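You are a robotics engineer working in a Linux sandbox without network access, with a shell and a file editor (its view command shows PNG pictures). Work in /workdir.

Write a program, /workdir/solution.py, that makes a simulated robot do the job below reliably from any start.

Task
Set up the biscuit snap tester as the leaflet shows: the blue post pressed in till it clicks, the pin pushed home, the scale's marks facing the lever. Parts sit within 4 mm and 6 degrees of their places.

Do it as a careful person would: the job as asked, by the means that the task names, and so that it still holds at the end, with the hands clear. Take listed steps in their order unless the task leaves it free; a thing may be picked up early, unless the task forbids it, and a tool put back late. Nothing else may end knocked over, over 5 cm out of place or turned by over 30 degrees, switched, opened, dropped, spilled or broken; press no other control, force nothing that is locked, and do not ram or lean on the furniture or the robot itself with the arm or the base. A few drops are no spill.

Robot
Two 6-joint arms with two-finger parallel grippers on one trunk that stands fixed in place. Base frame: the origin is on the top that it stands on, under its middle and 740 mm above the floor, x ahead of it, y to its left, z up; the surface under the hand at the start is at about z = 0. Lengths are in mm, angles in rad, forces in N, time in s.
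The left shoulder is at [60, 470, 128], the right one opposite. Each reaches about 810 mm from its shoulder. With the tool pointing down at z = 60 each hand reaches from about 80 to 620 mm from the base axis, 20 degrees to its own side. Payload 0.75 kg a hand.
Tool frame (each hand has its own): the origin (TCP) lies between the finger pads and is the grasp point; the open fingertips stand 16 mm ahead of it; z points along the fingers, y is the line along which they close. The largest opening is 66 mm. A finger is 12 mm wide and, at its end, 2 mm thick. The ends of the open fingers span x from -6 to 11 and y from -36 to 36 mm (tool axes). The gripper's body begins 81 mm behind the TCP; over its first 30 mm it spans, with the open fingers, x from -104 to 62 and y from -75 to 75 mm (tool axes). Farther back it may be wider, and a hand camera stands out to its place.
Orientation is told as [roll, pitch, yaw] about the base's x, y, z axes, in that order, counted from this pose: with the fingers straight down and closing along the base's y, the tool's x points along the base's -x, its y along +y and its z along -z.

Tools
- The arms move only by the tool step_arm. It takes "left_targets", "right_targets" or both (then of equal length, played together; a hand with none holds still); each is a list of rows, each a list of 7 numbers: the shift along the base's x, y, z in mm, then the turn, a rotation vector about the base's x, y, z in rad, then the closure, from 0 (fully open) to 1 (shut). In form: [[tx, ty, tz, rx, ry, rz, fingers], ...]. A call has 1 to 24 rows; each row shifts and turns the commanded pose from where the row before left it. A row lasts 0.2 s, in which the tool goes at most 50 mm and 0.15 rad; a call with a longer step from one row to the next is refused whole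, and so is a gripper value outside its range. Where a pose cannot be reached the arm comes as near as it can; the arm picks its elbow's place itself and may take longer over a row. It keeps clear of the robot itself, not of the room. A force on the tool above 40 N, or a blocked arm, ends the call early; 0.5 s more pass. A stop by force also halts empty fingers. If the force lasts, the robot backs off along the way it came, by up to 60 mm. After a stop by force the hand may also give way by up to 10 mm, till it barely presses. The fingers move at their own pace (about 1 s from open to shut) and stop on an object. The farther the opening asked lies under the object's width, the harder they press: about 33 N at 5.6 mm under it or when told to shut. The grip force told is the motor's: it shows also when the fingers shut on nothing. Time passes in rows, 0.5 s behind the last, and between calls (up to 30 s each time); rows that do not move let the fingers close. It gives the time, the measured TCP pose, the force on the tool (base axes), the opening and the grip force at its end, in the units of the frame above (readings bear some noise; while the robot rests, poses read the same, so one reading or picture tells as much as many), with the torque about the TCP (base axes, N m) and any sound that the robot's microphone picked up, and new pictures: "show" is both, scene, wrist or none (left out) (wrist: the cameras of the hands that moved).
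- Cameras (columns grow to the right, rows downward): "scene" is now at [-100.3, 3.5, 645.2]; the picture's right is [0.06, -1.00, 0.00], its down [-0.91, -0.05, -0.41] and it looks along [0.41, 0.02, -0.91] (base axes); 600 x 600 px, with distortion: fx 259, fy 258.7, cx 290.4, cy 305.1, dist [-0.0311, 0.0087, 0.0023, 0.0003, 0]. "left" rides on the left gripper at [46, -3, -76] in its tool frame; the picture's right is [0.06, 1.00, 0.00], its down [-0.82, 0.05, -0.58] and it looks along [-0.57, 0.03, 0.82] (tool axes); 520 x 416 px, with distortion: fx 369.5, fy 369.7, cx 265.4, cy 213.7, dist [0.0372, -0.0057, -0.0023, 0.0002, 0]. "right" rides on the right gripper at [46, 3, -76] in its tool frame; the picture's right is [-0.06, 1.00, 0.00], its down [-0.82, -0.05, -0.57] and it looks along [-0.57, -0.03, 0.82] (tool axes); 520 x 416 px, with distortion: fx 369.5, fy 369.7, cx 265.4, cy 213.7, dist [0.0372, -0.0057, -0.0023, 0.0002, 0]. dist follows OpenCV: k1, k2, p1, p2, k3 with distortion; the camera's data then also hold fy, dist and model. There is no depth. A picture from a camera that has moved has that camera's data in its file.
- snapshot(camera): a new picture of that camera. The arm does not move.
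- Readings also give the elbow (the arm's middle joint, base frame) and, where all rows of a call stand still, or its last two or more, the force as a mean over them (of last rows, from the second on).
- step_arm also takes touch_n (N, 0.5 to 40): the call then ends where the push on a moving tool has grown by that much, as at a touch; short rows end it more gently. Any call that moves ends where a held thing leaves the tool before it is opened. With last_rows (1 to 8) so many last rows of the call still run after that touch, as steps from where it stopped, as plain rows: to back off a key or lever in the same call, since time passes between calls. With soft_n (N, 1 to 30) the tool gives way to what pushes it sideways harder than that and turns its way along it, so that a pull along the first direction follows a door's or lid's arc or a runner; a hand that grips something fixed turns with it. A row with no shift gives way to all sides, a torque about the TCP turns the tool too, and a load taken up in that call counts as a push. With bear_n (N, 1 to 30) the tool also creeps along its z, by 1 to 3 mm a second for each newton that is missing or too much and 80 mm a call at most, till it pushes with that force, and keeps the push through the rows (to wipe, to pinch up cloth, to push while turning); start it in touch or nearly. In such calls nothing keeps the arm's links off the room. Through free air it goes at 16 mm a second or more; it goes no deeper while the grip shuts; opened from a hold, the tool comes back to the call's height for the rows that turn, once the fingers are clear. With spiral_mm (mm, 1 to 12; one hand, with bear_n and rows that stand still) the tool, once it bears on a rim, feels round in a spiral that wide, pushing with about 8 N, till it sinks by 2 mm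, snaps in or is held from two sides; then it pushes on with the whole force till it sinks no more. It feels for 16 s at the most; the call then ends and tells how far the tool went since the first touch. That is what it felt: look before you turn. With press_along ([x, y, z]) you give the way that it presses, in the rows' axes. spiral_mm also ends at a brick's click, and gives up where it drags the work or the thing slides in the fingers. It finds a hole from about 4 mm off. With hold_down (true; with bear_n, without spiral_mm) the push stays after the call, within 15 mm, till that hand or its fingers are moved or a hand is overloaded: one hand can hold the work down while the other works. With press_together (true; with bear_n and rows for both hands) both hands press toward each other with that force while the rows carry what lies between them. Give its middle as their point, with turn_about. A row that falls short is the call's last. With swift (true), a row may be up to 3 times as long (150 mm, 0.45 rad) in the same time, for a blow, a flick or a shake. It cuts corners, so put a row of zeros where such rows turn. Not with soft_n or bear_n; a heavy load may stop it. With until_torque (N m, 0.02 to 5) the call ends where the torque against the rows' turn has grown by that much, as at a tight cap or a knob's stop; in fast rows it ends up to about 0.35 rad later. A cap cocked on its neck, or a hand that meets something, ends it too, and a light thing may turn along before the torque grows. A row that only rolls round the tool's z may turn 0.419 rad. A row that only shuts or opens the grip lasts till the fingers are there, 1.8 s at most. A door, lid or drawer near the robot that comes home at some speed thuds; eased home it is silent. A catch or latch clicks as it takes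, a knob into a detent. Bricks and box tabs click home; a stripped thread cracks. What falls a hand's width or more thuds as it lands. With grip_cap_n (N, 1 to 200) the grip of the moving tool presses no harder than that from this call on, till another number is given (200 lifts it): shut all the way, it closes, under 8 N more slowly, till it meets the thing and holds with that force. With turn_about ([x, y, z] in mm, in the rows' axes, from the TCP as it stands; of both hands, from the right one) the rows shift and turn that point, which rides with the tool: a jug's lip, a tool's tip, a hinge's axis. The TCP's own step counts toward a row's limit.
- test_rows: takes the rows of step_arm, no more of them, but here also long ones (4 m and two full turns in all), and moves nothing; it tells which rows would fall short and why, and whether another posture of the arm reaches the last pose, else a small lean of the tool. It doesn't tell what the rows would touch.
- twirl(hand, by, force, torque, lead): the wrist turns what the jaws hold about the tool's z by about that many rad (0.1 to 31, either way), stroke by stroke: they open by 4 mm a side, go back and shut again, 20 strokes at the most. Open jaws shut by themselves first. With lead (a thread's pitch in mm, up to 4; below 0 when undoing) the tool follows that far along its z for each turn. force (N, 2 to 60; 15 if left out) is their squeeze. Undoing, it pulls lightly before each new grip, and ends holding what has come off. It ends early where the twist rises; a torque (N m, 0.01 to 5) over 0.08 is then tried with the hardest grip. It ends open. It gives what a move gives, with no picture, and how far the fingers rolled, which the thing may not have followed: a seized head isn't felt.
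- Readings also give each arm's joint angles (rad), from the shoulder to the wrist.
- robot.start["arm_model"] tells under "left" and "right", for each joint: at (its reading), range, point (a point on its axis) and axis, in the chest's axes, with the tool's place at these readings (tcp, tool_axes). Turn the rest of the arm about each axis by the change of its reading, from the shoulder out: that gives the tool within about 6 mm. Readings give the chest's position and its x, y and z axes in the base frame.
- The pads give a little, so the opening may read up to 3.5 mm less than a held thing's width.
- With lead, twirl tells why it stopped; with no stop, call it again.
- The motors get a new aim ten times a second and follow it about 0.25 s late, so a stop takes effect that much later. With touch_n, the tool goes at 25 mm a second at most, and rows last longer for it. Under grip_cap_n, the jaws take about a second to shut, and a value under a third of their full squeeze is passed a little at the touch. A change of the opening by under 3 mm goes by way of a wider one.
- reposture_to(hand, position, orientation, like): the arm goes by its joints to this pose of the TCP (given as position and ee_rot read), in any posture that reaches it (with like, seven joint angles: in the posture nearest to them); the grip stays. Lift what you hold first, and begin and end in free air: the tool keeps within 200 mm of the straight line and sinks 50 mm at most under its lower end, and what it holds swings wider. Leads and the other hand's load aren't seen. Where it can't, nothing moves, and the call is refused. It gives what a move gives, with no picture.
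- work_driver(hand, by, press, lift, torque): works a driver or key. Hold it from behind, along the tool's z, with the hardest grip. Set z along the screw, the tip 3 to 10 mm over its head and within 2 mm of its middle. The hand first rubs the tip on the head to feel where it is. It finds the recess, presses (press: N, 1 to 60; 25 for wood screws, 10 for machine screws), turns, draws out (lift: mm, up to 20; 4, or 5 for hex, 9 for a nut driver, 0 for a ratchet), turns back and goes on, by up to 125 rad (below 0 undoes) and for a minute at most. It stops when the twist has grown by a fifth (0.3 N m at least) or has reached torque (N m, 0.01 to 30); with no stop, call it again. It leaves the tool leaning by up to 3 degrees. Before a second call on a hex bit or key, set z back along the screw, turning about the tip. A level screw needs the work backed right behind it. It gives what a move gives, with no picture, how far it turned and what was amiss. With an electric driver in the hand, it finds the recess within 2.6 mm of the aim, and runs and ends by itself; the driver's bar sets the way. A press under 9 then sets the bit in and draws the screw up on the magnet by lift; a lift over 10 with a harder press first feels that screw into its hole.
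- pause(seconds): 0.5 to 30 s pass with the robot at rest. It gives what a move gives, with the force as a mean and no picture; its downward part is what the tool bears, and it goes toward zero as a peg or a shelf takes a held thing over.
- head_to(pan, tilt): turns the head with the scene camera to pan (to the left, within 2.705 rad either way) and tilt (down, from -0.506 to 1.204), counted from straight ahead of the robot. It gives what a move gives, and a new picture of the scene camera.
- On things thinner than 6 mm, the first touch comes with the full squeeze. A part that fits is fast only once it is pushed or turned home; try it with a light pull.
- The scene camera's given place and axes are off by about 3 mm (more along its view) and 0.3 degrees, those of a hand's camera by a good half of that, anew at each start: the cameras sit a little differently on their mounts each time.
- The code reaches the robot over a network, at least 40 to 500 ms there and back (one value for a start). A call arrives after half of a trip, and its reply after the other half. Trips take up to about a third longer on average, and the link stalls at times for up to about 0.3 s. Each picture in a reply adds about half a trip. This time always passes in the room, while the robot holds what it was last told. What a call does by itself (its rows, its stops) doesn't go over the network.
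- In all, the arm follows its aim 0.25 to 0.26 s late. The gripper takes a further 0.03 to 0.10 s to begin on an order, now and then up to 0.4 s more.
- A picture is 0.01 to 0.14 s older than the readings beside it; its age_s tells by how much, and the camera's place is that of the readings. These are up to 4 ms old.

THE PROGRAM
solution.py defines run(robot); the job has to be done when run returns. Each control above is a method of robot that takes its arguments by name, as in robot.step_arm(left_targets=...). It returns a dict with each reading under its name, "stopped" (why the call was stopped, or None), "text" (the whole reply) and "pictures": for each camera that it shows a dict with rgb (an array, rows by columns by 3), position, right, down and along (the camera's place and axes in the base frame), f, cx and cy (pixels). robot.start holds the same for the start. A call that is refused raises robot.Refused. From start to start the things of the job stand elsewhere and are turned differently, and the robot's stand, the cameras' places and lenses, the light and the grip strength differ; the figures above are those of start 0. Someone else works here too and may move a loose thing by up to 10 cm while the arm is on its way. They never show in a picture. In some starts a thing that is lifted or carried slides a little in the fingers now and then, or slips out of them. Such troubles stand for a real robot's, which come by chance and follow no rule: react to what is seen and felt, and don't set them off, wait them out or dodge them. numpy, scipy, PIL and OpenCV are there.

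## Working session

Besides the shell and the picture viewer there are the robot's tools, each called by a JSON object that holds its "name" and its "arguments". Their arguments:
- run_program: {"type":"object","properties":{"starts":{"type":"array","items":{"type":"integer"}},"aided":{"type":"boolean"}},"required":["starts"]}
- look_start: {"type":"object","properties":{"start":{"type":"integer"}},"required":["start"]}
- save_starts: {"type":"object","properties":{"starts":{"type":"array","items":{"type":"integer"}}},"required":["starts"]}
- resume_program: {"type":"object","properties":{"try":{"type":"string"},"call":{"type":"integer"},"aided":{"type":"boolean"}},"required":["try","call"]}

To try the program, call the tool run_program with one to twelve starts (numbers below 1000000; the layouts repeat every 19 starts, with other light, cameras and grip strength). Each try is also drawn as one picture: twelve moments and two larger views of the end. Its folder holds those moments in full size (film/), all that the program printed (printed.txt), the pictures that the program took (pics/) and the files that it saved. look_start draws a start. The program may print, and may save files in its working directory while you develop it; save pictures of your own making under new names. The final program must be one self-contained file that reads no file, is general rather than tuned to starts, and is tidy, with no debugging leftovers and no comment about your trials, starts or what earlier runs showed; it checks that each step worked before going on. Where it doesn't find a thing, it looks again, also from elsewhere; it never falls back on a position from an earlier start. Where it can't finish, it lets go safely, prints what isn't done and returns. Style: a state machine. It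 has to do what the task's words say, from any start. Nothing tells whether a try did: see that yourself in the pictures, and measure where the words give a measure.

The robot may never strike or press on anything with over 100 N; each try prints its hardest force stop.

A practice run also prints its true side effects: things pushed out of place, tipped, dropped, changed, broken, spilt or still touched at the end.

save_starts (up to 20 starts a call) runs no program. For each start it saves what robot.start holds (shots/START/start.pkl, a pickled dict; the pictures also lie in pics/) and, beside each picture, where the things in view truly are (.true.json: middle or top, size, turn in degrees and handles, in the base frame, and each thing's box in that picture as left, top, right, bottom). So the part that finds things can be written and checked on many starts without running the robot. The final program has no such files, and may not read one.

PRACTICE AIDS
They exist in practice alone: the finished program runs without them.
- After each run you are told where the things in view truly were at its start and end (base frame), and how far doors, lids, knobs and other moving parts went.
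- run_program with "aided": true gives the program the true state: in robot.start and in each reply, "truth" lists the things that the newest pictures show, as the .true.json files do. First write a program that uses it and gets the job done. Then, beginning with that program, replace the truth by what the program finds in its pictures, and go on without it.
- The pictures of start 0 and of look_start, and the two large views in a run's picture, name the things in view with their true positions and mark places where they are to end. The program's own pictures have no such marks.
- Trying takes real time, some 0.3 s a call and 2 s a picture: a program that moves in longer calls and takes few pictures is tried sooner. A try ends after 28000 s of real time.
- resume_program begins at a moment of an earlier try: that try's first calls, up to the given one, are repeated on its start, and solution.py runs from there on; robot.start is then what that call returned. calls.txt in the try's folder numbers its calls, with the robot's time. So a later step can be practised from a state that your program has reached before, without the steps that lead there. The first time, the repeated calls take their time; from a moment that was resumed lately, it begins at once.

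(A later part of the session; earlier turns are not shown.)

View /workdir/runs/039_start157/film.png

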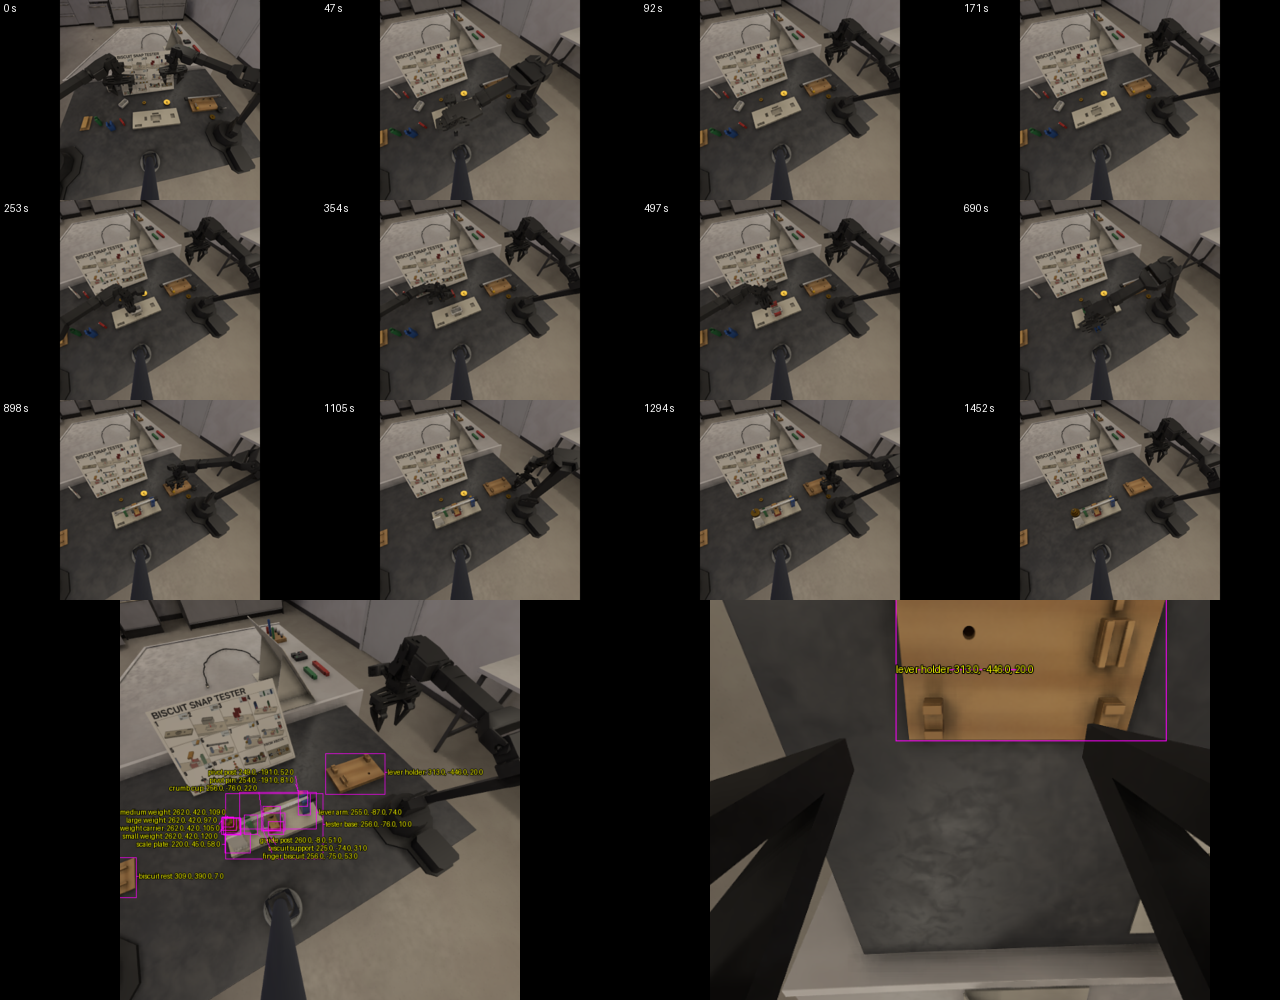

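```bash
cd /workdir; cat src/10_math.py src/50_arm.py
```

```text
"""Sets up the biscuit snap tester, part by part, in the leaflet's order.

Edge models of the parts are laid onto the camera pictures. One Kalman filter holds where the things are and how far
the arms' readings are off. The state machine at the end (Job) fetches, seats and checks each part.
"""
import re
from contextlib import suppress
from copy import copy
from dataclasses import dataclass
from enum import Enum, auto
from functools import cache
from itertools import product

import cv2
import numpy as np
from scipy.spatial.transform import Rotation

X, Y, Z = np.eye(3)
DEG = np.pi / 180
DOWN = np.diag([-1.0, 1.0, -1.0])


# ---------------------------------------------------------------- poses (4 x 4, mm and rad)

def rot(vector):
    return cv2.Rodrigues(np.array(vector, float))[0]


def rotvec(matrix):
    return Rotation.from_matrix(matrix).as_rotvec()


def pose(position=(0, 0, 0), axes=np.eye(3)):
    T = np.eye(4)
    T[:3, :3], T[:3, 3] = axes, position
    return T


def turn(vector):
    return pose(axes=rot(vector))


def skew(vector):
    return np.cross(np.eye(3), vector)


def inv(T):
    return np.linalg.inv(T)


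def carry(T, points):
    """Points taken from the frame T into its parent frame."""
    return np.asarray(points) @ T[:3, :3].T + T[:3, 3]


def nudge(T, step):
    """T shifted by step[:3] and turned about its own origin by step[3:], in the parent's axes."""
    return pose(T[:3, 3] + step[:3], rot(step[3:]) @ T[:3, :3])


def raised(T, height):
    return pose(height * Z) @ T


def withdrawn(tool, length, lengthwise=False):
    """A tool pose moved up in the plane of its pads, or else back, so that the fingers slide off a part."""
    return pose(length * (-tool[:3, 2] if lengthwise else unit(Z - tool[2, 1] * tool[:3, 1]))) @ tool


def offset(T, origin):
    """The step that nudges origin to T."""
    return np.r_[T[:3, 3] - origin[:3, 3], rotvec(T[:3, :3] @ origin[:3, :3].T)]


def norm(vectors):
    return np.linalg.norm(vectors, axis=-1)


def unit(vectors):
    return vectors / np.maximum(norm(vectors), 1e-9)[..., None]


def ramp(value, low, high):
    return np.clip((value - low) / (high - low), 0, 1)


def spread(shift, angle):
    """Covariance of a pose from its deviations in mm and degrees."""
    return np.diag(np.r_[np.ones(3) * shift, np.ones(3) * angle * DEG] ** 2)


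def about(point, cov):
    """Covariance of a pose whose turns go about a point away from its origin."""
    lever = np.eye(6)
    lever[:3, 3:] = skew(point)
    return lever @ cov @ lever.T


# ---------------------------------------------------------------- moving an arm

class Stopped(Exception):
    """A move ended early."""


def lead(leads, step):
    """Each joint's lead for a step; one that is to stay still is ordered midway between its two leads."""
    return np.where(step > 1e-4, leads[1], np.where(step < -1e-4, leads[0], leads.mean(0)))


def weigh(goal, tolerance):
    """The matrix that turns an offset into shares of the tolerances (mm, degrees) along a goal's axes."""
    return np.kron(np.eye(2), goal[:3, :3].T) / (np.array(tolerance) * (1, 1, 1, DEG, DEG, DEG))[:, None]


class Arm:
    """An arm with its hand and camera. Its joints sag and stick, so each is ordered past its goal by a lead."""

    # The leads (mrad) for turning back and for turning forth: a fixed share, then a share for each metre of the lever
    # that the elbow, the wrist and the tool have on a joint.
    LEADS = np.array([
        [(-2.4, -12, -6, -1.8, -3, -2.5), (0, -43, 0, 0, 0, 0), (0, -32, -30, 0, 0, 0), (0, -17, 4, -50, -35, 0)],
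        [(2.4, 8, 6, 1.8, 3.5, 2.5), (0, -3, 0, 0, 0, 0), (0, -14, -15, 0, 0, 0), (0, -12, -5, -50, -35, 0)]])
    STIFFNESS = np.array([50, 105, 120, 35, 30, 8]) * 1000  # N mm for each rad beyond it
    JOLT = np.array([0.7, 1.5, 1.5, 1, 1.2, 1]) / 1000  # the error of a small step
    CREEP = 0.12  # the pace of small steps
    SLANT = (1.5, 1.0, 1.0, 3.5, 2.0, 3.5)  # degrees by which a joint's reading may be off
    FLEX = spread(0.5, 0.25)  # what posture and load add to that
    SUBSETS = np.array(list(product((False, True), repeat=6))[1:])

    def __init__(self, robot, world, side):
        self.robot, self.world, self.side, self.camera = robot, world, side, side + " camera"
        self.sign = 1 if side == "left" else -1
        self.chain = Chain((60, 470 * self.sign, 128))
        self.nodes = [f"{side} joint {k}" for k in range(6)] + [side + " palm"]
        doubts = [spread(0.2, 0.1 + axis * slant) for axis, slant in zip(Chain.AXES, self.SLANT)] + [spread(1.5, 0.2)]
        for node, parent, link, cov in zip(self.nodes, [None] + self.nodes, self.chain.links, doubts):
            world.put(node, parent, link, cov)
        world.loosen(self.nodes[0], spread(5, 0.3))
        world.put(side, self.nodes[-1], np.eye(4), self.FLEX)
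        world.put("stand " + side, None, pose(self.chain.shoulder * (1, 1, 0)), spread(0, 0))
        self.aim, self.aim_known = self.read_pose(robot.start), False
        self.q = self.order = self.chain.joints(self.aim)
        self.learnt = np.zeros((2, 6))
        self.closure, self.load, self.calibrated, self.parked = 0.0, None, False, False
        self.take(robot.start)
        mount = inv(self.read_pose(robot.start)) @ camera_pose(robot.start["pictures"][side])
        world.put(self.camera, side, mount, spread(2, 0.2))

    def read_pose(self, reply):
        axes = Rotation.from_euler("xyz", reply[self.side + "_ee_rot"]).as_matrix()
        return pose(reply[self.side + "_position"], axes @ DOWN)

    def read_joints(self, reply):
        """The joint angles that best suit both the read angles and the read pose."""
        T = self.read_pose(reply)
        q = self.chain.joints(T)
        angles = np.delete(reply[self.side + "_joint angles"], 2) * np.where([1, 0, 0, 1, 0, 1], -self.sign, 1)
        J = self.jacobian(T[:3, 3], q) / np.repeat([130, 1.4], 3)[:, None]
        return q + np.linalg.solve(J.T @ J + np.eye(6), angles - q) if norm(angles - q) < 0.05 else angles

    def take(self, reply):
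        q = self.read_joints(reply)
        self.world.fade(self.side, np.exp(-0.01 - 1.5 * norm(q - self.q)), self.FLEX)
        self.q, self.reply, self.width = q, reply, reply[self.side + "_width"]
        self.world.hear(reply.get("heard"))
        for node, axis, angle in zip(self.nodes, Chain.AXES, q):
            self.world.drive[node] = turn(axis * angle)

    @property
    def pose(self):
        return self.world.pose(self.side)

    @property
    def held(self):
        return self.world.pose(self.load, self.side)

    def frames(self, q):
        """Where the joints and the tool truly are at the joint readings q."""
        links = [self.world.local[node] for node in self.nodes]
        return self.chain.frames(q, links[:-1] + [links[-1] @ self.world.local[self.side]])

    def solve(self, goal):
        """The joint readings at which the tool truly is at the goal, or nearest to it."""
        q = self.chain.nearest(goal)
        for _ in range(3):
            q = self.chain.nearest(goal @ inv(self.frames(q)[-1]) @ self.chain.tool(q))
        return q

    def jacobian(self, point, q=None):
        axes = [(T[:3, :3] @ axis, T[:3, 3]) for T, axis in zip(self.frames(self.q if q is None else q), Chain.AXES)]
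        return np.array([np.r_[np.cross(axis, point - origin), axis] for axis, origin in axes]).T

    def balls(self):
        """Balls in the tool frame that cover the hand and its load."""
        balls = hand_balls(round(self.width))
        if self.load:
            extra = part_balls(kind_of(self.load))
            balls = np.r_[balls, np.c_[carry(self.held, extra[:, :3]), extra[:, 3]]]
        return balls

    def rows(self, orders, pace):
        """Joint orders as rows of tool steps, rounded as the robot takes them, and the aim that they end in."""
        rows, aim = [], self.aim
        for start, end in zip([self.order] + orders, orders):
            tools = [self.chain.tool(q) for q in np.linspace(start, end, 9)]
            steps = np.array([offset(b, a) for a, b in zip(tools, tools[1:])])
            count = int(8 * max(norm(steps[:, :3]).max() / 42, norm(steps[:, 3:]).max() / 0.135) / pace) + 1
            for q in np.linspace(start, end, count + 1)[1:]:
                step = offset(self.chain.tool(q), aim)
                step = np.r_[step[:3].round(1), step[3:].round(4)]
                rows.append([*step.tolist(), self.closure])
                aim = nudge(aim, step)
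        return rows, aim

    def reaches(self, tool):
        """Whether the robot lets the hand come down to a pose near its own body."""
        if self.chain.body_room(tool) > 40:
            return True
        rows, _ = self.rows([self.solve(raised(tool, height)) for height in (150, 50, -5)], pace=3)
        return len(rows) <= 24 and "fall short" not in self.robot.test_rows(**{self.side + "_targets": rows})["text"]

    def send(self, orders, pace=1.0, rest=2, **options):
        rows, self.aim = self.rows(orders, pace)
        rows += [[0.0] * 6 + [self.closure]] * rest
        self.order = [self.order, *orders][-1]
        for first in range(0, len(rows), 24):
            self.take(self.robot.step_arm(**{self.side + "_targets": rows[first:first + 24]}, **options))
            if self.reply["stopped"]:
                self.order, self.aim, self.aim_known = self.q, self.chain.tool(self.q), False
                raise Stopped
            astray = first + 24 >= len(rows) and np.abs(self.order - self.q).max() > 0.25
            if astray or "out of reach" in self.reply["text"]:
                self.aim_at(self.q)
                raise Stopped

    def aim_at(self, q):
        """Orders joint angles near the present ones by their pose, so that the arm's aim is known exactly."""
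        self.order, self.aim = q, self.chain.tool(q)
        with suppress(self.robot.Refused):
            self.take(self.robot.reposture_to(
                hand=self.side, position=self.aim[:3, 3].tolist(), like=list(self.reply[self.side + "_joint angles"]),
                orientation=Rotation.from_matrix(self.aim[:3, :3] @ DOWN).as_euler("xyz").tolist()))
            self.aim_known = True

    def leads(self, q):
        """How far the order must be off the readings q for each joint to turn back, and to turn forth."""
        frames = self.frames(q)
        levers = [-self.jacobian(frames[k][:3, 3], q)[2] for k in (2, 3, 6)]
        usual = (self.LEADS * np.r_[np.ones((1, 6)), np.array(levers) / 1000]).sum(1) / 1000
        return usual + self.learnt - WEIGHTS.get(self.load, 0) * levers[2] / self.STIFFNESS

    def follow(self, path, pace=1.0):
        """Goes through joint readings."""
        path, self.parked = [self.q] + list(path), False
        orders = []
        for start, end in zip(path, path[1:]):
            ahead = start + lead(self.leads(start), end - start)
            if np.abs(ahead - (orders[-1] if orders else self.order)).max() > 0.004:
                orders.append(ahead)
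            orders.append(end + lead(self.leads(end), end - start))
        self.send(orders, pace)

    def learn(self, wanted, moved):
        """After a small step in free air, what is left between order and reading renews the leads."""
        misses = np.clip(self.order - self.q - self.leads(self.q), -0.02, 0.02)
        for side, way in enumerate((-1, 1)):
            went = moved * way > np.where(wanted * way > 1e-4, 0.001, 0.004)
            self.learnt[side] += 0.3 * misses[side] * (went | (misses[side] * way > 0))
        self.learnt = np.clip(self.learnt, -0.02, 0.02)

    def glide(self, *goals, pace=1.0):
        """Takes the tool through poses along straight lines."""
        path = []
        for start, goal in zip((self.pose,) + goals, goals):
            step = offset(goal, start)
            count = int(norm(step[:3]) / 40) + 1
            path += [self.solve(nudge(start, step * (k + 1) / count)) for k in range(count)]
        self.follow(path, pace)

    def give(self, point, force):
        """How much farther the joints must be ordered to lean on a point with a force."""
        return self.jacobian(point)[:3].T @ force / self.STIFFNESS

    def press(self, tip, goal, force=0 * Z):
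        """Takes a frame that rides on the tool slowly to a goal, and leans on it there with a force."""
        self.follow([self.solve(goal @ inv(tip)) + self.give(goal[:3, 3], force)], self.CREEP)

    def stride(self, tip, goal, tolerance, force=0 * Z):
        """Takes one small step that brings a frame on the tool nearer to a goal, and returns the step that was meant.

        A joint is left still where the others can do its work within the tolerances (mm, degrees; the goal's axes).
        """
        T, weights, leads, options = self.pose @ tip, weigh(goal, tolerance), self.leads(self.q), []
        error, J = weights @ offset(goal, T), weights @ self.jacobian(T[:3, 3])
        for used in self.SUBSETS:
            step = np.zeros(6)
            step[used] = np.linalg.solve(J[:, used].T @ J[:, used] + 30 * np.eye(used.sum()), J[:, used].T @ error)
            step = used * (np.clip(self.q + step, Chain.LOW - Chain.SPARE, Chain.HIGH + Chain.SPARE) - self.q)
            jolt = used * np.hypot(self.JOLT, 0.08 * (self.q + lead(leads, step) - self.order))
            options.append((norm(error - J @ step) ** 2 + 0.5 * ((J * jolt) ** 2).sum(), step))
        step = min(options, key=lambda option: option[0])[1]
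        self.follow([self.q + step + (step != 0) * self.give(T[:3, 3], force)], self.CREEP)
        return step

    def trim(self, tip, goal, tolerance, tries=6):
        """Whether a frame on the tool comes to a goal in free air, within tolerances."""
        for left in range(tries, -1, -1):
            there = np.abs(weigh(goal, tolerance) @ offset(goal, self.pose @ tip)).max() < 1
            if there or not left:
                return there
            start = self.q
            wanted = self.stride(tip, goal, tolerance)
            self.learn(wanted, self.q - start)

    def open(self, width):
        self.closure = float(np.clip(1 - width / 66, 0, 1))
        self.send([], rest=3)

    def shut(self, force):
        self.closure = 1.0
        self.send([], rest=4, grip_cap_n=force)

    def ease(self, force=0 * Z):
        """Takes all strain but this force off the joints."""
        self.send([self.q + self.leads(self.q).mean(0) + self.give(self.pose[:3, 3], force)], rest=0)

    def gaps(self, path, skip):
        """For joint readings along a path, how near the arm, the hand and its load come to anything."""
        frames = np.array([self.frames(q) for q in path])
        forearm = np.array([(0, 0, z, 35) for z in range(-240, 0, 60)])
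        return np.min([self.world.room(frames[:, -1], self.balls(), skip), lowest(frames[:, -1], self.balls()),
                       self.world.room(frames[:, 3], forearm, skip), self.chain.body_room(frames[:, -1])], 0)

    def travel(self, goal, margin=24):
        """Goes to a pose in free air: up, across and down. A load goes no higher than the things on the way ask for."""
        least = 30 if self.load or norm(offset(goal, self.pose)[:2]) < 120 else 130
        skip, balls, best = [self.load, "stand " + self.side], self.balls(), None
        for pull, height in sorted(product((0, 70, 150), range(least, 300, 25)), key=sum):
            ends = [pose(max(height - lowest(T, balls), 0) * Z) @ T for T in (self.pose, goal)]
            inward = [unit(self.chain.wrist(T) * (1, 1, 0)) * np.clip(norm(self.chain.wrist(T)[:2]) - 230, 0, pull)
                      for T in ends]
            corners = [self.q] + [self.solve(pose(-way) @ T) for T, way in zip(ends, inward)] + [self.solve(goal)]
            path = np.concatenate([np.linspace(a, b, int(np.abs(b - a).max() / 0.06) + 2)
                                   for a, b in zip(corners, corners[1:])])
            gaps = self.gaps(path, skip)
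            gone = np.cumsum(np.r_[0, norm(np.diff([self.chain.tool(q)[:3, 3] for q in path], axis=0))])
            asked = np.minimum(margin, np.minimum(gaps[0] + 0.25 * gone, gaps[-1] + 0.25 * (gone[-1] - gone)) - 4)
            if best is None or (gaps - asked).min() > best[0] + 1:
                best = (gaps - asked).min(), corners
            if best[0] >= -1:
                break
        corners = best[1]
        self.follow([b for a, b, c in zip(corners, corners[1:], corners[2:]) if min(norm(b - a), norm(c - b)) > 0.02]
                    + corners[-1:])
        if not self.aim_known:
            self.aim_at(self.order)

    def park(self):
        if not self.parked:
            self.aim_known = False
            self.travel(pose((280, 490 * self.sign, 250), DOWN))
            self.parked = True
```

```bash
cd /workdir; cat src/20_shapes.py src/30_vision.py src/40_belief.py
```

```text
# ---------------------------------------------------------------- shapes

class Block:
    """A box; with an axis, the cylinder that fills it. A hollow one is cut out of the others."""

    def __init__(self, xs, ys, zs, axis=None, fillet=0.0, hollow=False, colour=None, corner=None):
        self.low, self.high = np.array([s if np.ndim(s) else (-s / 2, s / 2) for s in (xs, ys, zs)], float).T
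        self.middle, self.half = (self.low + self.high) / 2, (self.high - self.low) / 2
        self.axis, self.fillet, self.hollow, self.colour = axis, fillet, hollow, colour
        self.corner = fillet if corner is None else corner

    def moved(self, shift, colour):
        return Block(*zip(self.low + shift, self.high + shift), self.axis, self.fillet, self.hollow,
                     self.colour or colour, self.corner)

    def distance(self, points):
        d = np.abs(points - self.middle)
        if self.axis is None:
            d = d - self.half
        else:
            a, b, c = np.roll([0, 1, 2], -self.axis)
            d = np.stack([d[..., a] - self.half[a], np.hypot(d[..., b], d[..., c]) - self.half[b]], -1)
        return norm(np.maximum(d, 0)) + np.minimum(d.max(-1), 0)

    def span(self, eye, rays, grow):
        """Where the rays eye + t * ray, t from 0 to 1, enter and leave the block."""
        half, eye = np.maximum(self.half + grow, 0.01), eye - self.middle
        rays = np.where(np.abs(rays) < 1e-9, 1e-9, rays)
        t0, t1 = (-half - eye) / rays, (half - eye) / rays
        enter, leave = np.minimum(t0, t1).max(1), np.maximum(t0, t1).min(1)
        if self.axis is not None:
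            flat = np.arange(3) != self.axis
            a, b = (rays[:, flat] ** 2).sum(1), rays[:, flat] @ eye[flat]
            root = np.sqrt(np.maximum(b * b - a * (eye[flat] @ eye[flat] - half[flat][0] ** 2), 0))
            enter, leave = np.maximum(enter, (-b - root) / a), np.minimum(leave, (root - b) / a)
        return np.maximum(enter, 0), np.minimum(leave, 1)

    def rims(self, pitch):
        """Points on the edges, each with the normals of its two faces and its fillet."""
        axes = np.eye(3)
        if self.axis is not None:
            a, b, c = np.roll([0, 1, 2], -self.axis)
            for end in (axes[a], -axes[a]):
                for angle in np.linspace(0, 2 * np.pi, max(24, int(6.3 * self.half[b] / pitch)), endpoint=False):
                    out = np.cos(angle) * axes[b] + np.sin(angle) * axes[c]
                    yield self.middle + (out + end) * self.half, out, end, self.fillet
            return
        for a, b, c in ((0, 1, 2), (1, 2, 0), (2, 0, 1)):
            length = max(self.half[a] - max(0.8, self.fillet if a == 2 else self.corner), 0)
            for u in (axes[b], -axes[b]):
                for w in (axes[c], -axes[c]):
                    for along in np.linspace(-length, length, max(2, int(2 * self.half[a] / pitch + 0.4))):
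                        yield (self.middle + along * axes[a] + (u + w) * self.half, u, w,
                               self.corner if a == 2 else self.fillet)


class Wedge:
    """A box that tapers along z: two sections, each given as (z, xs, ys)."""

    axis, hollow = None, False

    def __init__(self, first, second, colour=None):
        self.colour = colour
        self.corners = np.array([[(xs[i], ys[j], z) for i, j in ((0, 0), (1, 0), (1, 1), (0, 1))]
                                 for z, xs, ys in (first, second)], float)
        a, b = self.corners
        self.low, self.high = self.corners.min((0, 1)), self.corners.max((0, 1))
        self.normals = np.r_[unit(np.cross(np.roll(a, -1, 0) - a, b - a)), [-Z, Z]]
        self.levels = (self.normals * np.r_[a, a[:1], b[:1]]).sum(1)

    def moved(self, shift, colour):
        return Wedge(*((c[0, 2], c[:2, 0], c[1:3, 1]) for c in self.corners + shift), self.colour or colour)

    def distance(self, points):
        beyond = norm(np.maximum(np.maximum(self.low - points, points - self.high), 0))
        faces = (points @ self.normals.T - self.levels).max(-1)
        return np.where(beyond > 0, np.maximum(faces, beyond), faces)

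    def span(self, eye, rays, grow):
        rate = rays @ self.normals.T
        t = (self.levels + grow - self.normals @ eye) / np.where(np.abs(rate) < 1e-9, 1e-9, rate)
        return np.where(rate <= -1e-9, t, 0).max(1).clip(0), np.where(rate > -1e-9, t, 1).min(1).clip(None, 1)

    def rims(self, pitch):
        (a, b), n = self.corners, self.normals
        for i in range(4):
            for start, end, u, w in ((a[i], b[i], n[(i - 1) % 4], n[i]), (a[i], a[(i + 1) % 4], n[i], n[4]),
                                     (b[i], b[(i + 1) % 4], n[i], n[5])):
                for point in np.linspace(start, end, int(norm(end - start) / pitch) + 2)[1:-1]:
                    yield point, u, w, 0.0


class Shape:
    """A thing made of blocks, with the edges that a camera can see of it."""

    PITCH = 1.5

    def __init__(self, colour, *blocks):
        self.colour = colour
        self.solids = [b for b in blocks if not b.hollow]
        self.hollows = [b for b in blocks if b.hollow]
        self.bulk = [b for b in self.solids if b.colour in (None, colour)]
        self.low = np.min([b.low for b in self.solids], 0)
        self.high = np.max([b.high for b in self.solids], 0)
        self.middle, self.radius = (self.low + self.high) / 2, norm(self.high - self.low) / 2
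        rims = [rim + (b.colour or colour,) for b in blocks for rim in b.rims(self.PITCH)]
        point, u, w, fillet, colours = (np.array(column) for column in zip(*rims))
        signs = np.array([(1, 1), (1, -1), (-1, 1), (-1, -1)])
        filled = np.stack([self.holds(point + 0.2 * (a * u + b * w)) for a, b in signs], 1)
        keep = filled.sum(1) == 1
        sign = -signs[filled.argmax(1)]
        self.point, self.fillet, self.colours = point[keep], fillet[keep], colours[keep]
        self.u, self.w = (u * sign[:, :1])[keep], (w * sign[:, 1:])[keep]
        self.flanks = [b for b in self.solids if b.axis is not None]

    def distance(self, points):
        return np.min([b.distance(points) for b in self.solids], 0)

    def holds(self, points):
        inside = self.distance(points) < 0
        for block in self.hollows:
            inside &= block.distance(points) > 0
        return inside

    def hides(self, eye, points, grow):
        rays, hidden = points - eye, np.zeros(len(points), bool)
        gaps = [b.span(eye, rays, 0.3 - min(grow, 0)) for b in self.hollows]
        for block in self.solids:
            enter, leave = block.span(eye, rays, min(grow, 0) if gaps else grow)
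            depth = leave - enter
            for a, b in gaps:
                depth = depth - np.maximum(np.minimum(b, leave) - np.maximum(a, enter), 0)
            hidden |= depth > 1e-4
        return hidden

    def outline(self, eye):
        """Visible edge points with their tangents, outward normals, colours and whether they are contours."""
        sight = unit(eye - self.point)
        a, b = (self.u * sight).sum(1), (self.w * sight).sum(1)
        seen, contour = np.maximum(a, b) > 0.05, np.minimum(a, b) < 0.05
        out = unit(np.where(contour[:, None], np.abs(b)[:, None] * self.u + np.abs(a)[:, None] * self.w,
                            self.u + self.w))
        point = self.point + self.fillet[:, None] * (out - self.u - self.w)
        rows = [[v[seen] for v in (point, np.cross(self.u, self.w), out, self.colours, contour)]]
        for block in self.flanks:
            axis, radius = np.eye(3)[block.axis], block.half[block.axis - 1]
            toward = (eye - block.middle) * (1 - axis)
            lean = min(radius / max(norm(toward), 1e-6), 1)
            along = np.arange(1 - block.half[block.axis], block.half[block.axis] - 0.9, self.PITCH)
            for side in (1, -1) if lean < 1 else ():
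                out = lean * unit(toward) + side * np.sqrt(1 - lean ** 2) * np.cross(axis, unit(toward))
                rows.append([block.middle + radius * out + along[:, None] * axis]
                            + [np.repeat([v], len(along), 0) for v in (axis, out, block.colour or self.colour, True)])
        rows = [np.concatenate(column) for column in zip(*rows)]
        free = ~self.hides(eye, rows[0] + 0.9 * rows[2], -0.3)
        return [column[free] for column in rows]


# ---------------------------------------------------------------- pictures

class Picture:
    """A camera picture, freed of its colour cast, with the maps that the searches use."""

    # hue, its tolerance, the usual least saturation, the least of a pale face
    HUES = {"red": (2, 13, 0.36, 0.2), "green": (135, 55, 0.28, 0.1), "blue": (218, 25, 0.34, 0.14),
            "brass": (50, 18, 0.45, 0.3), "wood": (33, 15, 0.26, 0.22)}
    BINS = 8

    def __init__(self, data):
        rgb = np.asarray(data["rgb"], np.float32)[..., :3]
        few = rgb[::4, ::4].reshape(-1, 3)
        grey = few[(few.min(1) > 0.68 * few.max(1)) & (few.min(1) > 15) & (few.max(1) < 245)]
        cast = np.median(grey / grey.mean(1, keepdims=True), 0) if len(grey) > 200 else np.ones(3)
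        self.rgb = cv2.GaussianBlur(rgb / cast.astype(np.float32), (0, 0), 0.6)
        self.size = np.array(rgb.shape[1::-1])
        self.focal = np.array([data["f"], data.get("fy", data["f"])])
        self.centre = np.array([data["cx"], data["cy"]])
        self.lens = np.array(data.get("dist", np.zeros(5)), float)
        self.maps = {}

    def halved(self):
        half = copy(self)
        half.rgb, half.focal, half.centre, half.maps = cv2.pyrDown(self.rgb), self.focal / 2, self.centre / 2, {}
        half.size = np.array(half.rgb.shape[1::-1])
        return half

    def project(self, points):
        depth = np.maximum(points[..., 2], 1.0)
        x, y = np.clip(points[..., 0] / depth, -2, 2), np.clip(points[..., 1] / depth, -2, 2)
        k1, k2, p1, p2, k3 = self.lens
        r = x * x + y * y
        return np.stack([x * k + 2 * p1 * x * y + p2 * (r + 2 * x * x),
                         y * k + 2 * p2 * x * y + p1 * (r + 2 * y * y)], -1) * self.focal + self.centre

    def within(self, pixels, border=3):
        return np.all((pixels >= border) & (pixels < self.size - border), -1)

    def colour(self, name, pale=False):
        """How well each pixel suits a colour, from 0 to 1. Glossy faces that mirror something bright look pale."""
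        if (name, pale) not in self.maps:
            hue, saturation, value = cv2.split(cv2.cvtColor(self.rgb + 3, cv2.COLOR_RGB2HSV))
            if name in self.HUES:
                middle, width, least, palest = self.HUES[name]
                slack = 3 / (saturation + 0.01) if pale else 0
                fit = (ramp(np.abs((hue - middle + 180) % 360 - 180) - slack, 1.3 * width, 0.8 * width)
                       * ramp(saturation / (palest if pale else least), 0.65, 1.15))
            else:
                table = np.percentile(value[::4, ::4], 35)
                fit = {"white": ramp(saturation, 0.38, 0.25) * ramp(value, 0.9 * min(table, 60), 1.5 * min(table, 60)),
                       "dark": ramp(saturation, 0.38, 0.25) * ramp(value, 150, 100),
                       "metal": np.ones_like(value)}[name]
            self.maps[name, pale] = fit.astype(np.float32)
        return self.maps[name, pale]

    def edges(self):
        """For each direction, how near each pixel is to an edge with that normal."""
        if "edges" not in self.maps:
            gx, gy = (cv2.Sobel(self.rgb, cv2.CV_32F, *d, scale=1 / 8) for d in ((1, 0), (0, 1)))
            layers = np.stack([contrast(gx * np.cos(a) + gy * np.sin(a), self.rgb)
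                               for a in np.arange(self.BINS, dtype=np.float32) * np.pi / self.BINS])
            best = layers.max(0) + 1e-6
            layers = (best / (best + 0.04) * ramp(layers / best, 0.75, 0.93)).astype(np.float32)
            self.maps["edges"] = np.stack([cv2.GaussianBlur(cv2.dilate(layer, np.ones((3, 3))), (0, 0), 1.2)
                                           for layer in layers])
        return self.maps["edges"]


def contrast(slope, rgb):
    """Edge strength from a colour slope: relative to the brightness, with changes of hue counting more."""
    light = slope.mean(-1)
    tint = ((slope - light[..., None]) ** 2).sum(-1)
    return np.sqrt(light ** 2 + 2 * tint) / (rgb.mean(-1) + 25)


def sample(image, pixels):
    pixels = pixels.astype(np.float32)
    return cv2.remap(image, pixels[..., 0], pixels[..., 1], cv2.INTER_LINEAR, borderMode=cv2.BORDER_REPLICATE)


class Outline:
    """The edges of a shape at the pose T (camera frame) as they should show in a picture."""

    def __init__(self, picture, shape, T, screens=(), most=500):
        self.picture, self.T = picture, T
        rows = shape.outline(inv(T)[:3, 3])
        points = carry(T, rows[0])
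        pixels = picture.project(points)
        along = picture.project(points + 0.1 * rows[1] @ T[:3, :3].T) - pixels
        length = norm(along) * 10 * shape.PITCH
        keep = np.flatnonzero(picture.within(pixels) & (points[:, 2] > 20) & (length > 0.1))
        for screen, place, grow in screens:
            back = inv(place)
            keep = keep[~screen.hides(back[:3, 3], carry(back, points[keep]), grow)]
        self.share = len(keep) / max(len(points), 1)
        length = np.minimum(length[keep], 5)
        self.length = length.sum()
        step = max(self.length / most, 1.0)
        keep = keep[np.flatnonzero(np.diff(np.r_[0, np.cumsum(length) // step]))]
        self.weight = self.length / max(len(keep), 1)
        self.local, self.tangent, out, self.colours, self.contour = (column[keep] for column in rows)
        self.pixels, self.normal = pixels[keep], unit(along[keep, ::-1] * [1, -1])
        outward = picture.project(points[keep] + 0.1 * out @ T[:3, :3].T) - self.pixels
        self.normal *= np.where((outward * self.normal).sum(1) < 0, -1, 1)[:, None]

    def slopes(self, T):
        """How far each edge point lies along its normal at the pose T, and how that changes with T."""
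        points = carry(T, self.local)
        moved = ((self.picture.project(points) - self.pixels) * self.normal).sum(1)
        n = self.normal * self.picture.focal / points[:, 2:]
        n = np.c_[n, -(n * points[:, :2]).sum(1) / points[:, 2]]
        return moved, np.c_[n, np.cross(points - T[:3, 3], n)]

    def tint(self, pixels, pale):
        """How well the picture has each edge's own colour at these pixels (one row for each edge point)."""
        fit = np.ones(pixels.shape[:2], np.float32)
        for name in set(self.colours):
            rows = self.colours == name
            fit[rows] = sample(self.picture.colour(name, pale), pixels[rows])
        return fit

    def crossings(self, reach):
        """The picture's edges along each normal: their distances, their credit, and the own colour beyond them."""
        steps = np.arange(-reach - 3, reach + 3.1, 0.5)
        line = self.pixels[:, None] + steps[:, None] * self.normal[:, None]
        side = (self.normal[:, ::-1] * [1, -1])[:, None] * min(self.weight / 2.5, 1.5)
        rgb = sum(sample(self.picture.rgb, line + k * side) for k in (-1, 0, 1)) / 3
        slope = rgb[:, 6:-4] - rgb[:, 4:-6]
        sharp = contrast(slope, np.zeros(3))
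        before, here, after = sharp[:, :-2], sharp[:, 1:-1], sharp[:, 2:]
        peak = (here > before) & (here >= after)
        where = steps[6:-6] + 0.25 * peak * (after - before) / np.maximum(2 * here - before - after, 1e-9)
        strength = contrast(slope, rgb[:, 5:-5])[:, 1:-1]
        inner, outer = self.tint(line[:, 2:-10], True), self.tint(line[:, 11:-1], False)
        vivid = (np.isin(self.colours, ("red", "green", "blue", "brass")) & self.contour)[:, None]
        credit = strength ** 2 / (strength ** 2 + 0.022 ** 2) * (0.15 + 0.85 * inner)
        return where, credit * peak, vivid * outer

    def best_shift(self, axes, reach):
        """The shift along two axes (camera frame, mm) that lays the outline best on the edges, and its score."""
        picture, rows = self.picture, slice(None, None, max(len(self.pixels) // 100, 1))
        points, normal, colours = carry(self.T, self.local[rows]), self.normal[rows], self.colours[rows]
        pitch = 2 * points[:, 2].mean() / picture.focal[0]
        count = int(np.clip(reach / pitch, 3, 30))
        shifts = np.array(list(product(range(-count, count + 1), repeat=2))) @ axes * pitch
        at = picture.project((points[:, None] + shifts).astype(np.float32))
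        layer = np.round(np.arctan2(normal[:, 1], normal[:, 0]) * picture.BINS / np.pi).astype(int) % picture.BINS
        u, v = np.clip(at + 0.5, 0, picture.size - 1).astype(int).transpose(2, 0, 1)
        tint = np.ones(u.shape, np.float32)
        for name in set(colours):
            same = colours == name
            tint[same] = sample(picture.colour(name, True), at[same] - 1.5 * normal[same, None])
        score = np.where(picture.within(at, 0), picture.edges()[layer[:, None], v, u] * (0.2 + 0.8 * tint), 0.3)
        score = np.average(score, 0, np.where(self.contour[rows], 1, 0.5)) - 0.04 * (norm(shifts) / count / pitch) ** 2
        return shifts[score.argmax()], score.max()


class Match:
    """A shape laid onto a picture's edges, starting at T and held to a prior pose by its covariance."""

    SWELL = 0.3  # pixels by which blur may widen or narrow a whole contour

    def __init__(self, picture, shape, T, prior, cov, screens, widths=(3.0, 1.6, 0.9, 0.7)):
        self.T, self.score, self.length, self.share, self.surprise = T, 0.0, 0.0, 0.0, 0.0
        stiffness = np.linalg.inv(cov)
        for width in widths:
            outline = Outline(picture, shape, T, screens)
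            if len(outline.pixels) < 12:
                return
            where, plain, beyond = outline.crossings(np.ceil(2.5 * width))
            credit = plain * (1 - 0.5 * beyond)
            trust = np.where(outline.contour, 1, 0.4) * outline.weight / 4
            for _ in range(4):
                moved, J = outline.slopes(T)
                gap = where - moved[:, None]
                near = credit * np.exp(-0.5 * (gap / width) ** 2)
                vote = (near * credit) ** 2
                miss = (vote * gap).sum(1) / (vote.sum(1) + 1e-12)
                weight = trust * near.max(1) / (near.max(1) + 0.15) / max(width, 0.8) ** 2
                swell = weight * outline.contour
                shared = J.T @ swell / (swell.sum() + 1 / self.SWELL ** 2)
                self.information = J.T @ (J * weight[:, None]) - np.outer(shared, J.T @ swell)
                self.pull = J.T @ (weight * miss) - shared * (swell @ miss)
                step = np.linalg.solve(self.information + stiffness, self.pull - stiffness @ offset(T, prior))
                self.T, T = T, nudge(T, step)
        self.outline = outline
        hits = (plain * (1 - 0.25 * beyond) * np.exp(-0.5 * (gap / 1.1) ** 2)).max(1)
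        self.score, self.length, self.share = np.average(hits, weights=trust), outline.length, outline.share
        self.surprise = offset(self.T, prior) @ stiffness @ offset(self.T, prior)

    @property
    def merit(self):
        return self.score - 0.003 * self.surprise

    @property
    def support(self):
        return self.score * self.length


def match(picture, shape, prior, cov, screens=()):
    """The best match of a shape near a prior pose (camera frame), searched as widely as cov asks."""
    best = Match(picture, shape, prior, prior, cov, screens)
    outline = Outline(picture, shape, prior, screens)
    if len(outline.pixels) < 12:
        return best
    draws = np.random.default_rng(0).standard_normal((24, 6)) @ np.linalg.cholesky(cov).T
    moves = np.array([picture.project(carry(nudge(prior, d), outline.local)) - outline.pixels for d in draws])
    sway = np.sqrt((moves.mean(1) ** 2).sum(1).mean())
    warp = np.sqrt(((moves - moves.mean(1, keepdims=True)) ** 2).sum(2).mean())
    if sway + warp < 2.5:
        return best
    seeds = []
    for draw in [np.zeros(6)] + list(draws[:int(np.clip(4 * (warp - 1), 0, 24))]):
        T = nudge(prior, draw)
        middle, wanted = carry(T, outline.local.mean(0)), carry(prior, outline.local.mean(0))
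        T[:3, 3] += wanted * middle[2] / wanted[2] - middle
        trial = Outline(picture, shape, T, screens, 200)
        if len(trial.pixels) >= 12:
            shift, score = trial.best_shift(np.array([X, Y]), 2.5 * sway * middle[2] / picture.focal[0])
            seeds.append((score, pose(shift) @ T))
    seeds.sort(key=lambda seed: -seed[0])
    others = [Match(picture, shape, T, prior, cov, screens, (4.0, 2.5, 1.5, 0.9, 0.7)) for _, T in seeds[:4]]
    return max([best] + others, key=lambda found: found.merit)


def camera_pose(data):
    left, _, right = np.linalg.svd(np.array([data["right"], data["down"], data["along"]]).T)
    return pose(data["position"], left @ right)


# ---------------------------------------------------------------- what is known

class Belief:
    """The poses of a tree of named frames, with one joint covariance. The frame None is the robot's base frame."""

    def __init__(self):
        self.parent, self.local, self.drive, self.rows = {}, {}, {}, {}
        self.cov = np.zeros((0, 0))

    def put(self, name, parent, T, cov):
        """Sets a frame anew, forgetting what was known of it."""
        if name not in self.rows:
            self.rows[name] = slice(len(self.cov), len(self.cov) + 6)
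            self.cov = np.pad(self.cov, (0, 6))
        rows = self.rows[name]
        self.cov[rows], self.cov[:, rows] = 0, 0
        self.cov[rows, rows] = cov
        self.parent[name], self.local[name], self.drive[name] = parent, T, np.eye(4)

    def pose(self, name, frame=None):
        if frame is not None:
            return inv(self.pose(frame)) @ self.pose(name)
        return np.eye(4) if name is None else self.pose(self.parent[name]) @ self.local[name] @ self.drive[name]

    def slopes(self, name, frame):
        """How the pose of one frame in another changes with the errors of all frames."""
        H = np.zeros((6, len(self.cov)))
        point, back = self.pose(name)[:3, 3], self.pose(frame)[:3, :3].T
        for node, sign in ((name, 1), (frame, -1)):
            while node is not None:
                above = self.pose(self.parent[node])
                R, arm = back @ above[:3, :3], back @ ((above @ self.local[node])[:3, 3] - point)
                H[:, self.rows[node]] += sign * np.block([[R, skew(arm) @ R], [0 * R, R]])
                node = self.parent[node]
        return H

    def doubt(self, name, frame):
        H = self.slopes(name, frame)
        return H @ self.cov @ H.T

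    def loosen(self, name, cov):
        self.cov[self.rows[name], self.rows[name]] += cov

    def fade(self, name, keep, cov):
        """Lets a passing error die away toward zero, with cov as its usual size."""
        rows = self.rows[name]
        self.local[name] = nudge(np.eye(4), keep * offset(self.local[name], np.eye(4)))
        self.cov[rows] *= keep
        self.cov[:, rows] *= keep
        self.loosen(name, (1 - keep ** 2) * cov)

    def attach(self, name, parent):
        """Lets a frame ride on another from now on."""
        change = np.eye(len(self.cov))
        change[self.rows[name]] = self.slopes(name, parent)
        self.cov = change @ self.cov @ change.T
        self.local[name], self.parent[name] = self.pose(name, parent), parent

    def fuse(self, name, frame, seen, information, pull=0):
        """Takes in a measurement of one frame's pose in another."""
        start, step = dict(self.local), np.zeros(len(self.cov))
        for _ in range(3):
            H = self.slopes(name, frame)
            gain = self.cov @ H.T @ np.linalg.inv(np.eye(6) + information @ H @ self.cov @ H.T)
            step = gain @ (pull + information @ (offset(seen, self.pose(name, frame)) + H @ step))
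            self.local = {node: nudge(start[node], step[rows]) for node, rows in self.rows.items()}
        self.cov = self.cov - gain @ information @ H @ self.cov
        self.cov = (self.cov + self.cov.T) / 2
```

```bash
cd /workdir; grep -n "CHECK\|RELEASE" runs/039_start150/log.txt | grep pin; cat dev/lp; for s in 150 157 159 158 152 156 165 151; do echo "== $s"; awk '/FIT pin/{f=1} f{print} /CHOOSE/{if(f) exit}' runs/039_start$s/log.txt | grep -v "support\|guide\| base\|lever" | tail -14 | cut -c1-150; done | head -90
```

```text
457: 244   596 RELEASE pin left
459: 248   602 CHECK pin left
#!/bin/bash
# short log: no joint columns
/workdir/dev/lg "$@" | sed -E 's/push \[[^]]*\] miss \[[^]]*\] F \[[^]]*\] at/push/; s/ sur / s/; s/ len / l/; s/ sc / /; s/see#/#/; s/ calls / c /'
== 150
 241   592   push [ 34.9   0.    0.  -22.3 -21.2  46.8] miss [-3.8  0.2 -0.9 -1.6  5.7 -2.3] F [-1.91, 0.52, -0.69] at [-0.1 -7.9 -0.1 -0.4 -7.5 -0. ]
 242   594   push [ 22.2   5.1   0.   -4.  -21.4  22.2] miss [-0.7 -1.6  0.2 -3.8  3.6  3.6] F [-3.65, 2.46, 1.54] at [-0.3 -2.9 -0.2 -0.1 -8.1 -0.1]
 243   595   push [ 14.    2.7   0.   -7.  -12.9  14.4] miss [-4.  -0.4 -0.7  3.9  1.9 -9.3] F [-3.84, 3.4, 2.73] at [ 0.2 -0.  -0.   0.2 -8.6  0.2]
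 244   596    see#253 p53 pin  sc 0.80 sur 1 len 221 [-0.1 -0.3  0.3 -0.3 -0.  -0. ] 0.2s
 244   596    see#254 p53 pin wide sc 0.85 sur 0 len 218 [-0.1 -0.5  0.2 -2.2  0.   0.5] 0.1s
 244   596    see#256 p53 pivot  sc 0.81 sur 1 len 678 [ 0.2  0.7 -0.2  0.  -0.1 -0. ] 0.1s
 244   596 RELEASE pin left
 246   599   open 27.5 27.5
 248   602 CHECK pin left
 249   603    see#260 p54 pivot  sc 0.90 sur 0 len 720 [ 0.1 -0.4 -0.3 -0.1 -0.  -0.1] 0.1s
 249   603    see#263 p54 pin  sc 0.88 sur 1 len 257 [ 0.1  0.1  0.1 -0.9  0.  -0.3] 0.1s
 249   603    see#264 p54 pin wide sc 0.89 sur 0 len 257 [ 0.1  0.1  0.  -1.7  0.  -0.3] 0.1s
 249   603   seat [ 0.1 -1.2  0.1 -0.6 -0.  -0.3]
 249   603 CHOOSE pin left
== 157
 360   953   push [13.7  0.   0.   8.8 14.6  1.4] miss [ -7.5  -0.6   1.  -10.2 -10.4   5.1] F [8.21, 2.85, -2.54] at [-0.4 -3.   0.1 -0.6 11.2 -0.3]
 361   955   push [ 3.   0.   2.6  9.4  2.9 -5.7] miss [-1.8 -0.5 -1.6 -6.2 -0.3  1.5] F [8.5, 9.14, 2.95] at [-0.5 -1.7  0.2 -0.3 11.2 -0. ]
 362   957   push [ 2.3  0.   2.5  7.   0.  -1.1] miss [-2.2 -0.5 -1.7 -5.2 -0.1  0.9] F [5.68, 5.31, 1.24] at [-0.5 -1.2  0.2 -0.2 11.2 -0. ]
 363   958   push [ 0.   0.   5.2 10.1 -1.  -3.4] miss [-0.7 -1.6 -3.2 -7.9 -2.5  1.7] F [8.92, 9.6, 7.18] at [-0.2 -1.1  0.1 -0.2 11.  -0. ]
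 364   960    see#281 p80 pin  sc 0.93 sur 1 len 209 [-0.1 -0.3  0.4 -0.1 -0.  -0. ] 0.2s
 364   960    see#284 p80 pivot  sc 0.86 sur 1 len 634 [ 0.1  0.6  0.   0.2 -0.1  0. ] 0.1s
 364   960 RELEASE pin right
 366   964   open 25.7 25.6
 368   967 CHECK pin right
 369   968    see#289 p81 pivot  sc 0.86 sur 0 len 749 [-0.1 -0.3  0.  -0.  -0.1  0.1] 0.1s
 369   968    see#292 p81 pin  sc 0.90 sur 2 len 251 [ 0.1 -0.1  0.7  1.  -0.  -0.5] 0.1s
 369   968    see#293 p81 pin wide sc 0.91 sur 1 len 253 [ 0.3 -0.7  2.1  1.6 -0.  -0.8] 0.1s
 369   968   seat [ 0.  -1.6  0.3  0.7 -0.  -0.4]
 369   968 CHOOSE pin right
== 159
 283   696   push [ 0.   0.   2.4 11.8  0.  -6.1] miss [ -0.3   0.2  -2.5 -11.4  -0.6   4.7] F [7.36, 10.04, 2.99] at [-0.5 -2.1  0.1 -0.4  9.5 -0.2]
 284   698   push [ 5.5  0.   4.5  8.7  0.  -3.9] miss [-5.4 -2.4  0.1 -8.9 -5.1  4. ] F [10.64, 12.46, 6.3] at [-0.5 -2.1 -0.1 -0.5  9.4 -0.2]
 285   699   push [ 0.   0.   0.  16.1  7.5 -5.4] miss [ -0.8  -0.5  -2.8 -14.   -2.3   9.9] F [-2.54, -7.72, -7.41] at [-0.7 -1.9  1.  -0.3  9.4 -0.5
 286   700    see#298 p62 pin  sc 0.83 sur 5 len 211 [-0.1 -0.3  0.4 -0.7 -0.  -0. ] 0.2s
 286   700    see#299 p62 pin wide sc 0.90 sur 0 len 213 [-0.1 -0.5  0.5 -2.1 -0.   0.1] 0.1s
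 286   700    see#302 p62 pivot  sc 0.88 sur 1 len 649 [-0.3  0.5  0.   0.2  0.1 -0.1] 0.1s
 286   700 RELEASE pin right
 288   704   open 25.3 25.7
 290   708 CHECK pin right
 291   708    see#307 p63 pivot  sc 0.86 sur 1 len 702 [ 0.  -0.5 -0.3 -0.3 -0.1 -0.1] 0.1s
 291   708    see#310 p63 pin  sc 0.90 sur 1 len 251 [0.3 0.3 0.4 0.9 0.  0. ] 0.0s
 291   708    see#311 p63 pin wide sc 0.90 sur 0 len 253 [ 0.5 -0.1  1.5  1.4 -0.  -0.2] 0.1s
 291   708   seat [ 0.2 -2.2  0.1  0.6 -0.   0.1]
 291   708 CHOOSE pin right
== 158
 303   656   push [ 15.9   0.    5.3   0.  -20.2  10.4] miss [ 4.6  0.4 -5.3 -9.   5.9 13.4] F [-0.71, -2.2, 0.74] at [ 0.1 -1.6  0.7 -0.3 -5.3 -0.2]
 304   657   push [  4.2   0.    5.7   4.7 -14.3  -3.6] miss [-0.9 -0.  -5.4 -6.5 11.5  7. ] F [-3.18, -1.05, 1.84] at [-0.  -0.6  0.7 -0.3 -5.4 -0.2]
 305   658   push [  0.    0.    6.1  10.  -12.9 -10. ] miss [-0.3 -1.3 -2.3 -8.9  6.   5. ] F [-0.22, -4.55, 7.46] at [ 0.2 -0.6  0.4 -0.2 -5.7 -0. ]
 306   660   push [  7.7   0.    4.8   0.  -11.2   3.5] miss [-4.2 -0.5 -3.  -7.9  6.9  0. ] F [0.38, -5.13, 6.47] at [ 0.3 -0.6 -0.  -0.5 -6.   0.2]
 307   661    see#264 p62 pin  sc 0.94 sur 3 len 217 [ 0.  -0.5  0.4 -0.5  0.   0. ] 0.2s
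 307   661    see#266 p62 pivot  sc 0.82 sur 1 len 656 [ 0.1  0.5 -0.1  0.2  0.1  0.1] 0.1s
 307   661 RELEASE pin left
 309   664   open 25.5 25.2
 311   667 CHECK pin left
 312   668    see#270 p63 pivot  sc 0.87 sur 1 len 720 [ 0.1 -0.5  0.1  0.  -0.   0.1] 0.1s
 312   668    see#273 p63 pin  sc 0.90 sur 2 len 255 [ 0.5 -0.3  0.  -1.3  0.  -0.4] 0.1s
 312   668    see#274 p63 pin wide sc 0.90 sur 1 len 253 [ 0.5 -0.1 -0.5 -2.6  0.1 -0.5] 0.2s
 312   668   seat [ 0.4 -1.3  0.  -0.8 -0.  -0.3]
 312   668 CHOOSE pin left
== 152
 296   730   push [18.1  0.   0.   2.4 -2.  16.8] miss [-4.6 -0.3 -0.2 -4.3  0.3  0.2] F [-4.15, -0.45, 2.47] at [ 0.2 -2.2 -0.3 -0.2  1.4 -0.1]
 297   731   push [ 9.6  0.   0.   2.6 -1.5  5.5] miss [-0.1 -0.5 -0.2 -2.   1.5  1.2] F [-2.19, 1.17, 0.65] at [-0.2  0.2 -0.1 -0.2  1.5  0. ]
 298   732    see#241 p68 pin  sc 0.69 sur 1 len 217 [ 0.  -0.1 -0.2 -0.3  0.   0.1] 0.3s
 298   732    see#242 p68 pin wide sc 0.94 sur 3 len 134 [-0.   2.3 -3.6  2.4  0.1 -0.3] 0.2s
 298   732    see#243 p68 pin wide sc 0.96 sur 1 len 131 [-0.   2.8 -4.3  1.9  0.  -0.4] 0.7s
 298   732    see#245 p68 pivot  sc 0.81 sur 0 len 699 [ 0.2  0.5  0.1  0.1 -0.  -0. ] 0.1s
 298   732 RELEASE pin left
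 300   736   open 27.8 27.6
 302   740 CHECK pin left
 303   740    see#249 p69 pivot  sc 0.91 sur 0 len 773 [ 0.2 -0.3 -0.  -0.  -0.1 -0. ] 0.1s
 303   740    see#252 p69 pin  sc 0.88 sur 1 len 269 [ 0.5 -0.4  0.4 -0.   0.   0.3] 0.1s
 303   740    see#253 p69 pin wide sc 0.91 sur 2 len 271 [ 0.4 -0.1 -0.4 -4.3 -0.   0.6] 0.2s
 303   740   seat [ 0.4 -0.4  0.1 -0.   0.   0.2]
 303   740 CHOOSE pin left
== 156
 235   576   push [-10.6   0.    0.    5.8   0.  -15.8] miss [-1.  -0.3 -0.4  2.4 -3.2 -0.2] F [0.75, 3.76, 0.06] at [ -0.1 -16.    0.7  -0.6   1.2   
 236   577   push [ -6.4   0.    7.5 -14.3 -14.1   7.3] miss [-0.4 -0.4  0.9  0.2 -4.7  2.7] F [3.21, 9.57, 1.88] at [-0.6 -9.9  0.1 -0.1  1.8 -0.1]
 237   579   push [-13.5   0.    0.   17.7  -2.6 -25.1] miss [-0.5 -1.   0.8  0.3 -3.2  3.2] F [-0.67, 0.55, -0.63] at [-0.2 -3.7  0.6 -0.4  2.1  0. ]
 238   580   push [-4.9  0.   5.2 -5.5 -9.3 -2.3] miss [ 1.7  0.7 -2.7 -3.6  3.6  2.1] F [2.35, 7.85, 1.73] at [-0.1 -0.4  0.   0.1  2.1  0. ]
 239   581    see#245 p55 pin  sc 0.81 sur 2 len 216 [ 0.2 -0.2  0.  -0.3 -0.   0.1] 0.2s
 239   581    see#246 p55 pin wide sc 0.85 sur 0 len 217 [-0.1  0.1 -0.5 -1.5 -0.   0.5] 0.1s
 239   581    see#249 p55 pivot  sc 0.76 sur 0 len 656 [-0.2  0.3 -0.1 -0.  -0.1  0.1] 0.1s
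 239   581 RELEASE pin right
 241   586   open 28.0 27.4
 243   590 CHECK pin right
 244   590    see#253 p56 pivot  sc 0.92 sur 0 len 729 [-0.  -0.  -0.   0.1 -0.   0.2] 0.1s
 244   590    see#256 p56 pin  sc 0.92 sur 2 len 231 [ 0.6  0.2 -0.1 -1.1 -0.   0.7] 0.1s
 244   590   seat [ 0.5 -0.2 -0.2 -0.7  0.   0.5]
 244   590 CHOOSE pin right
```

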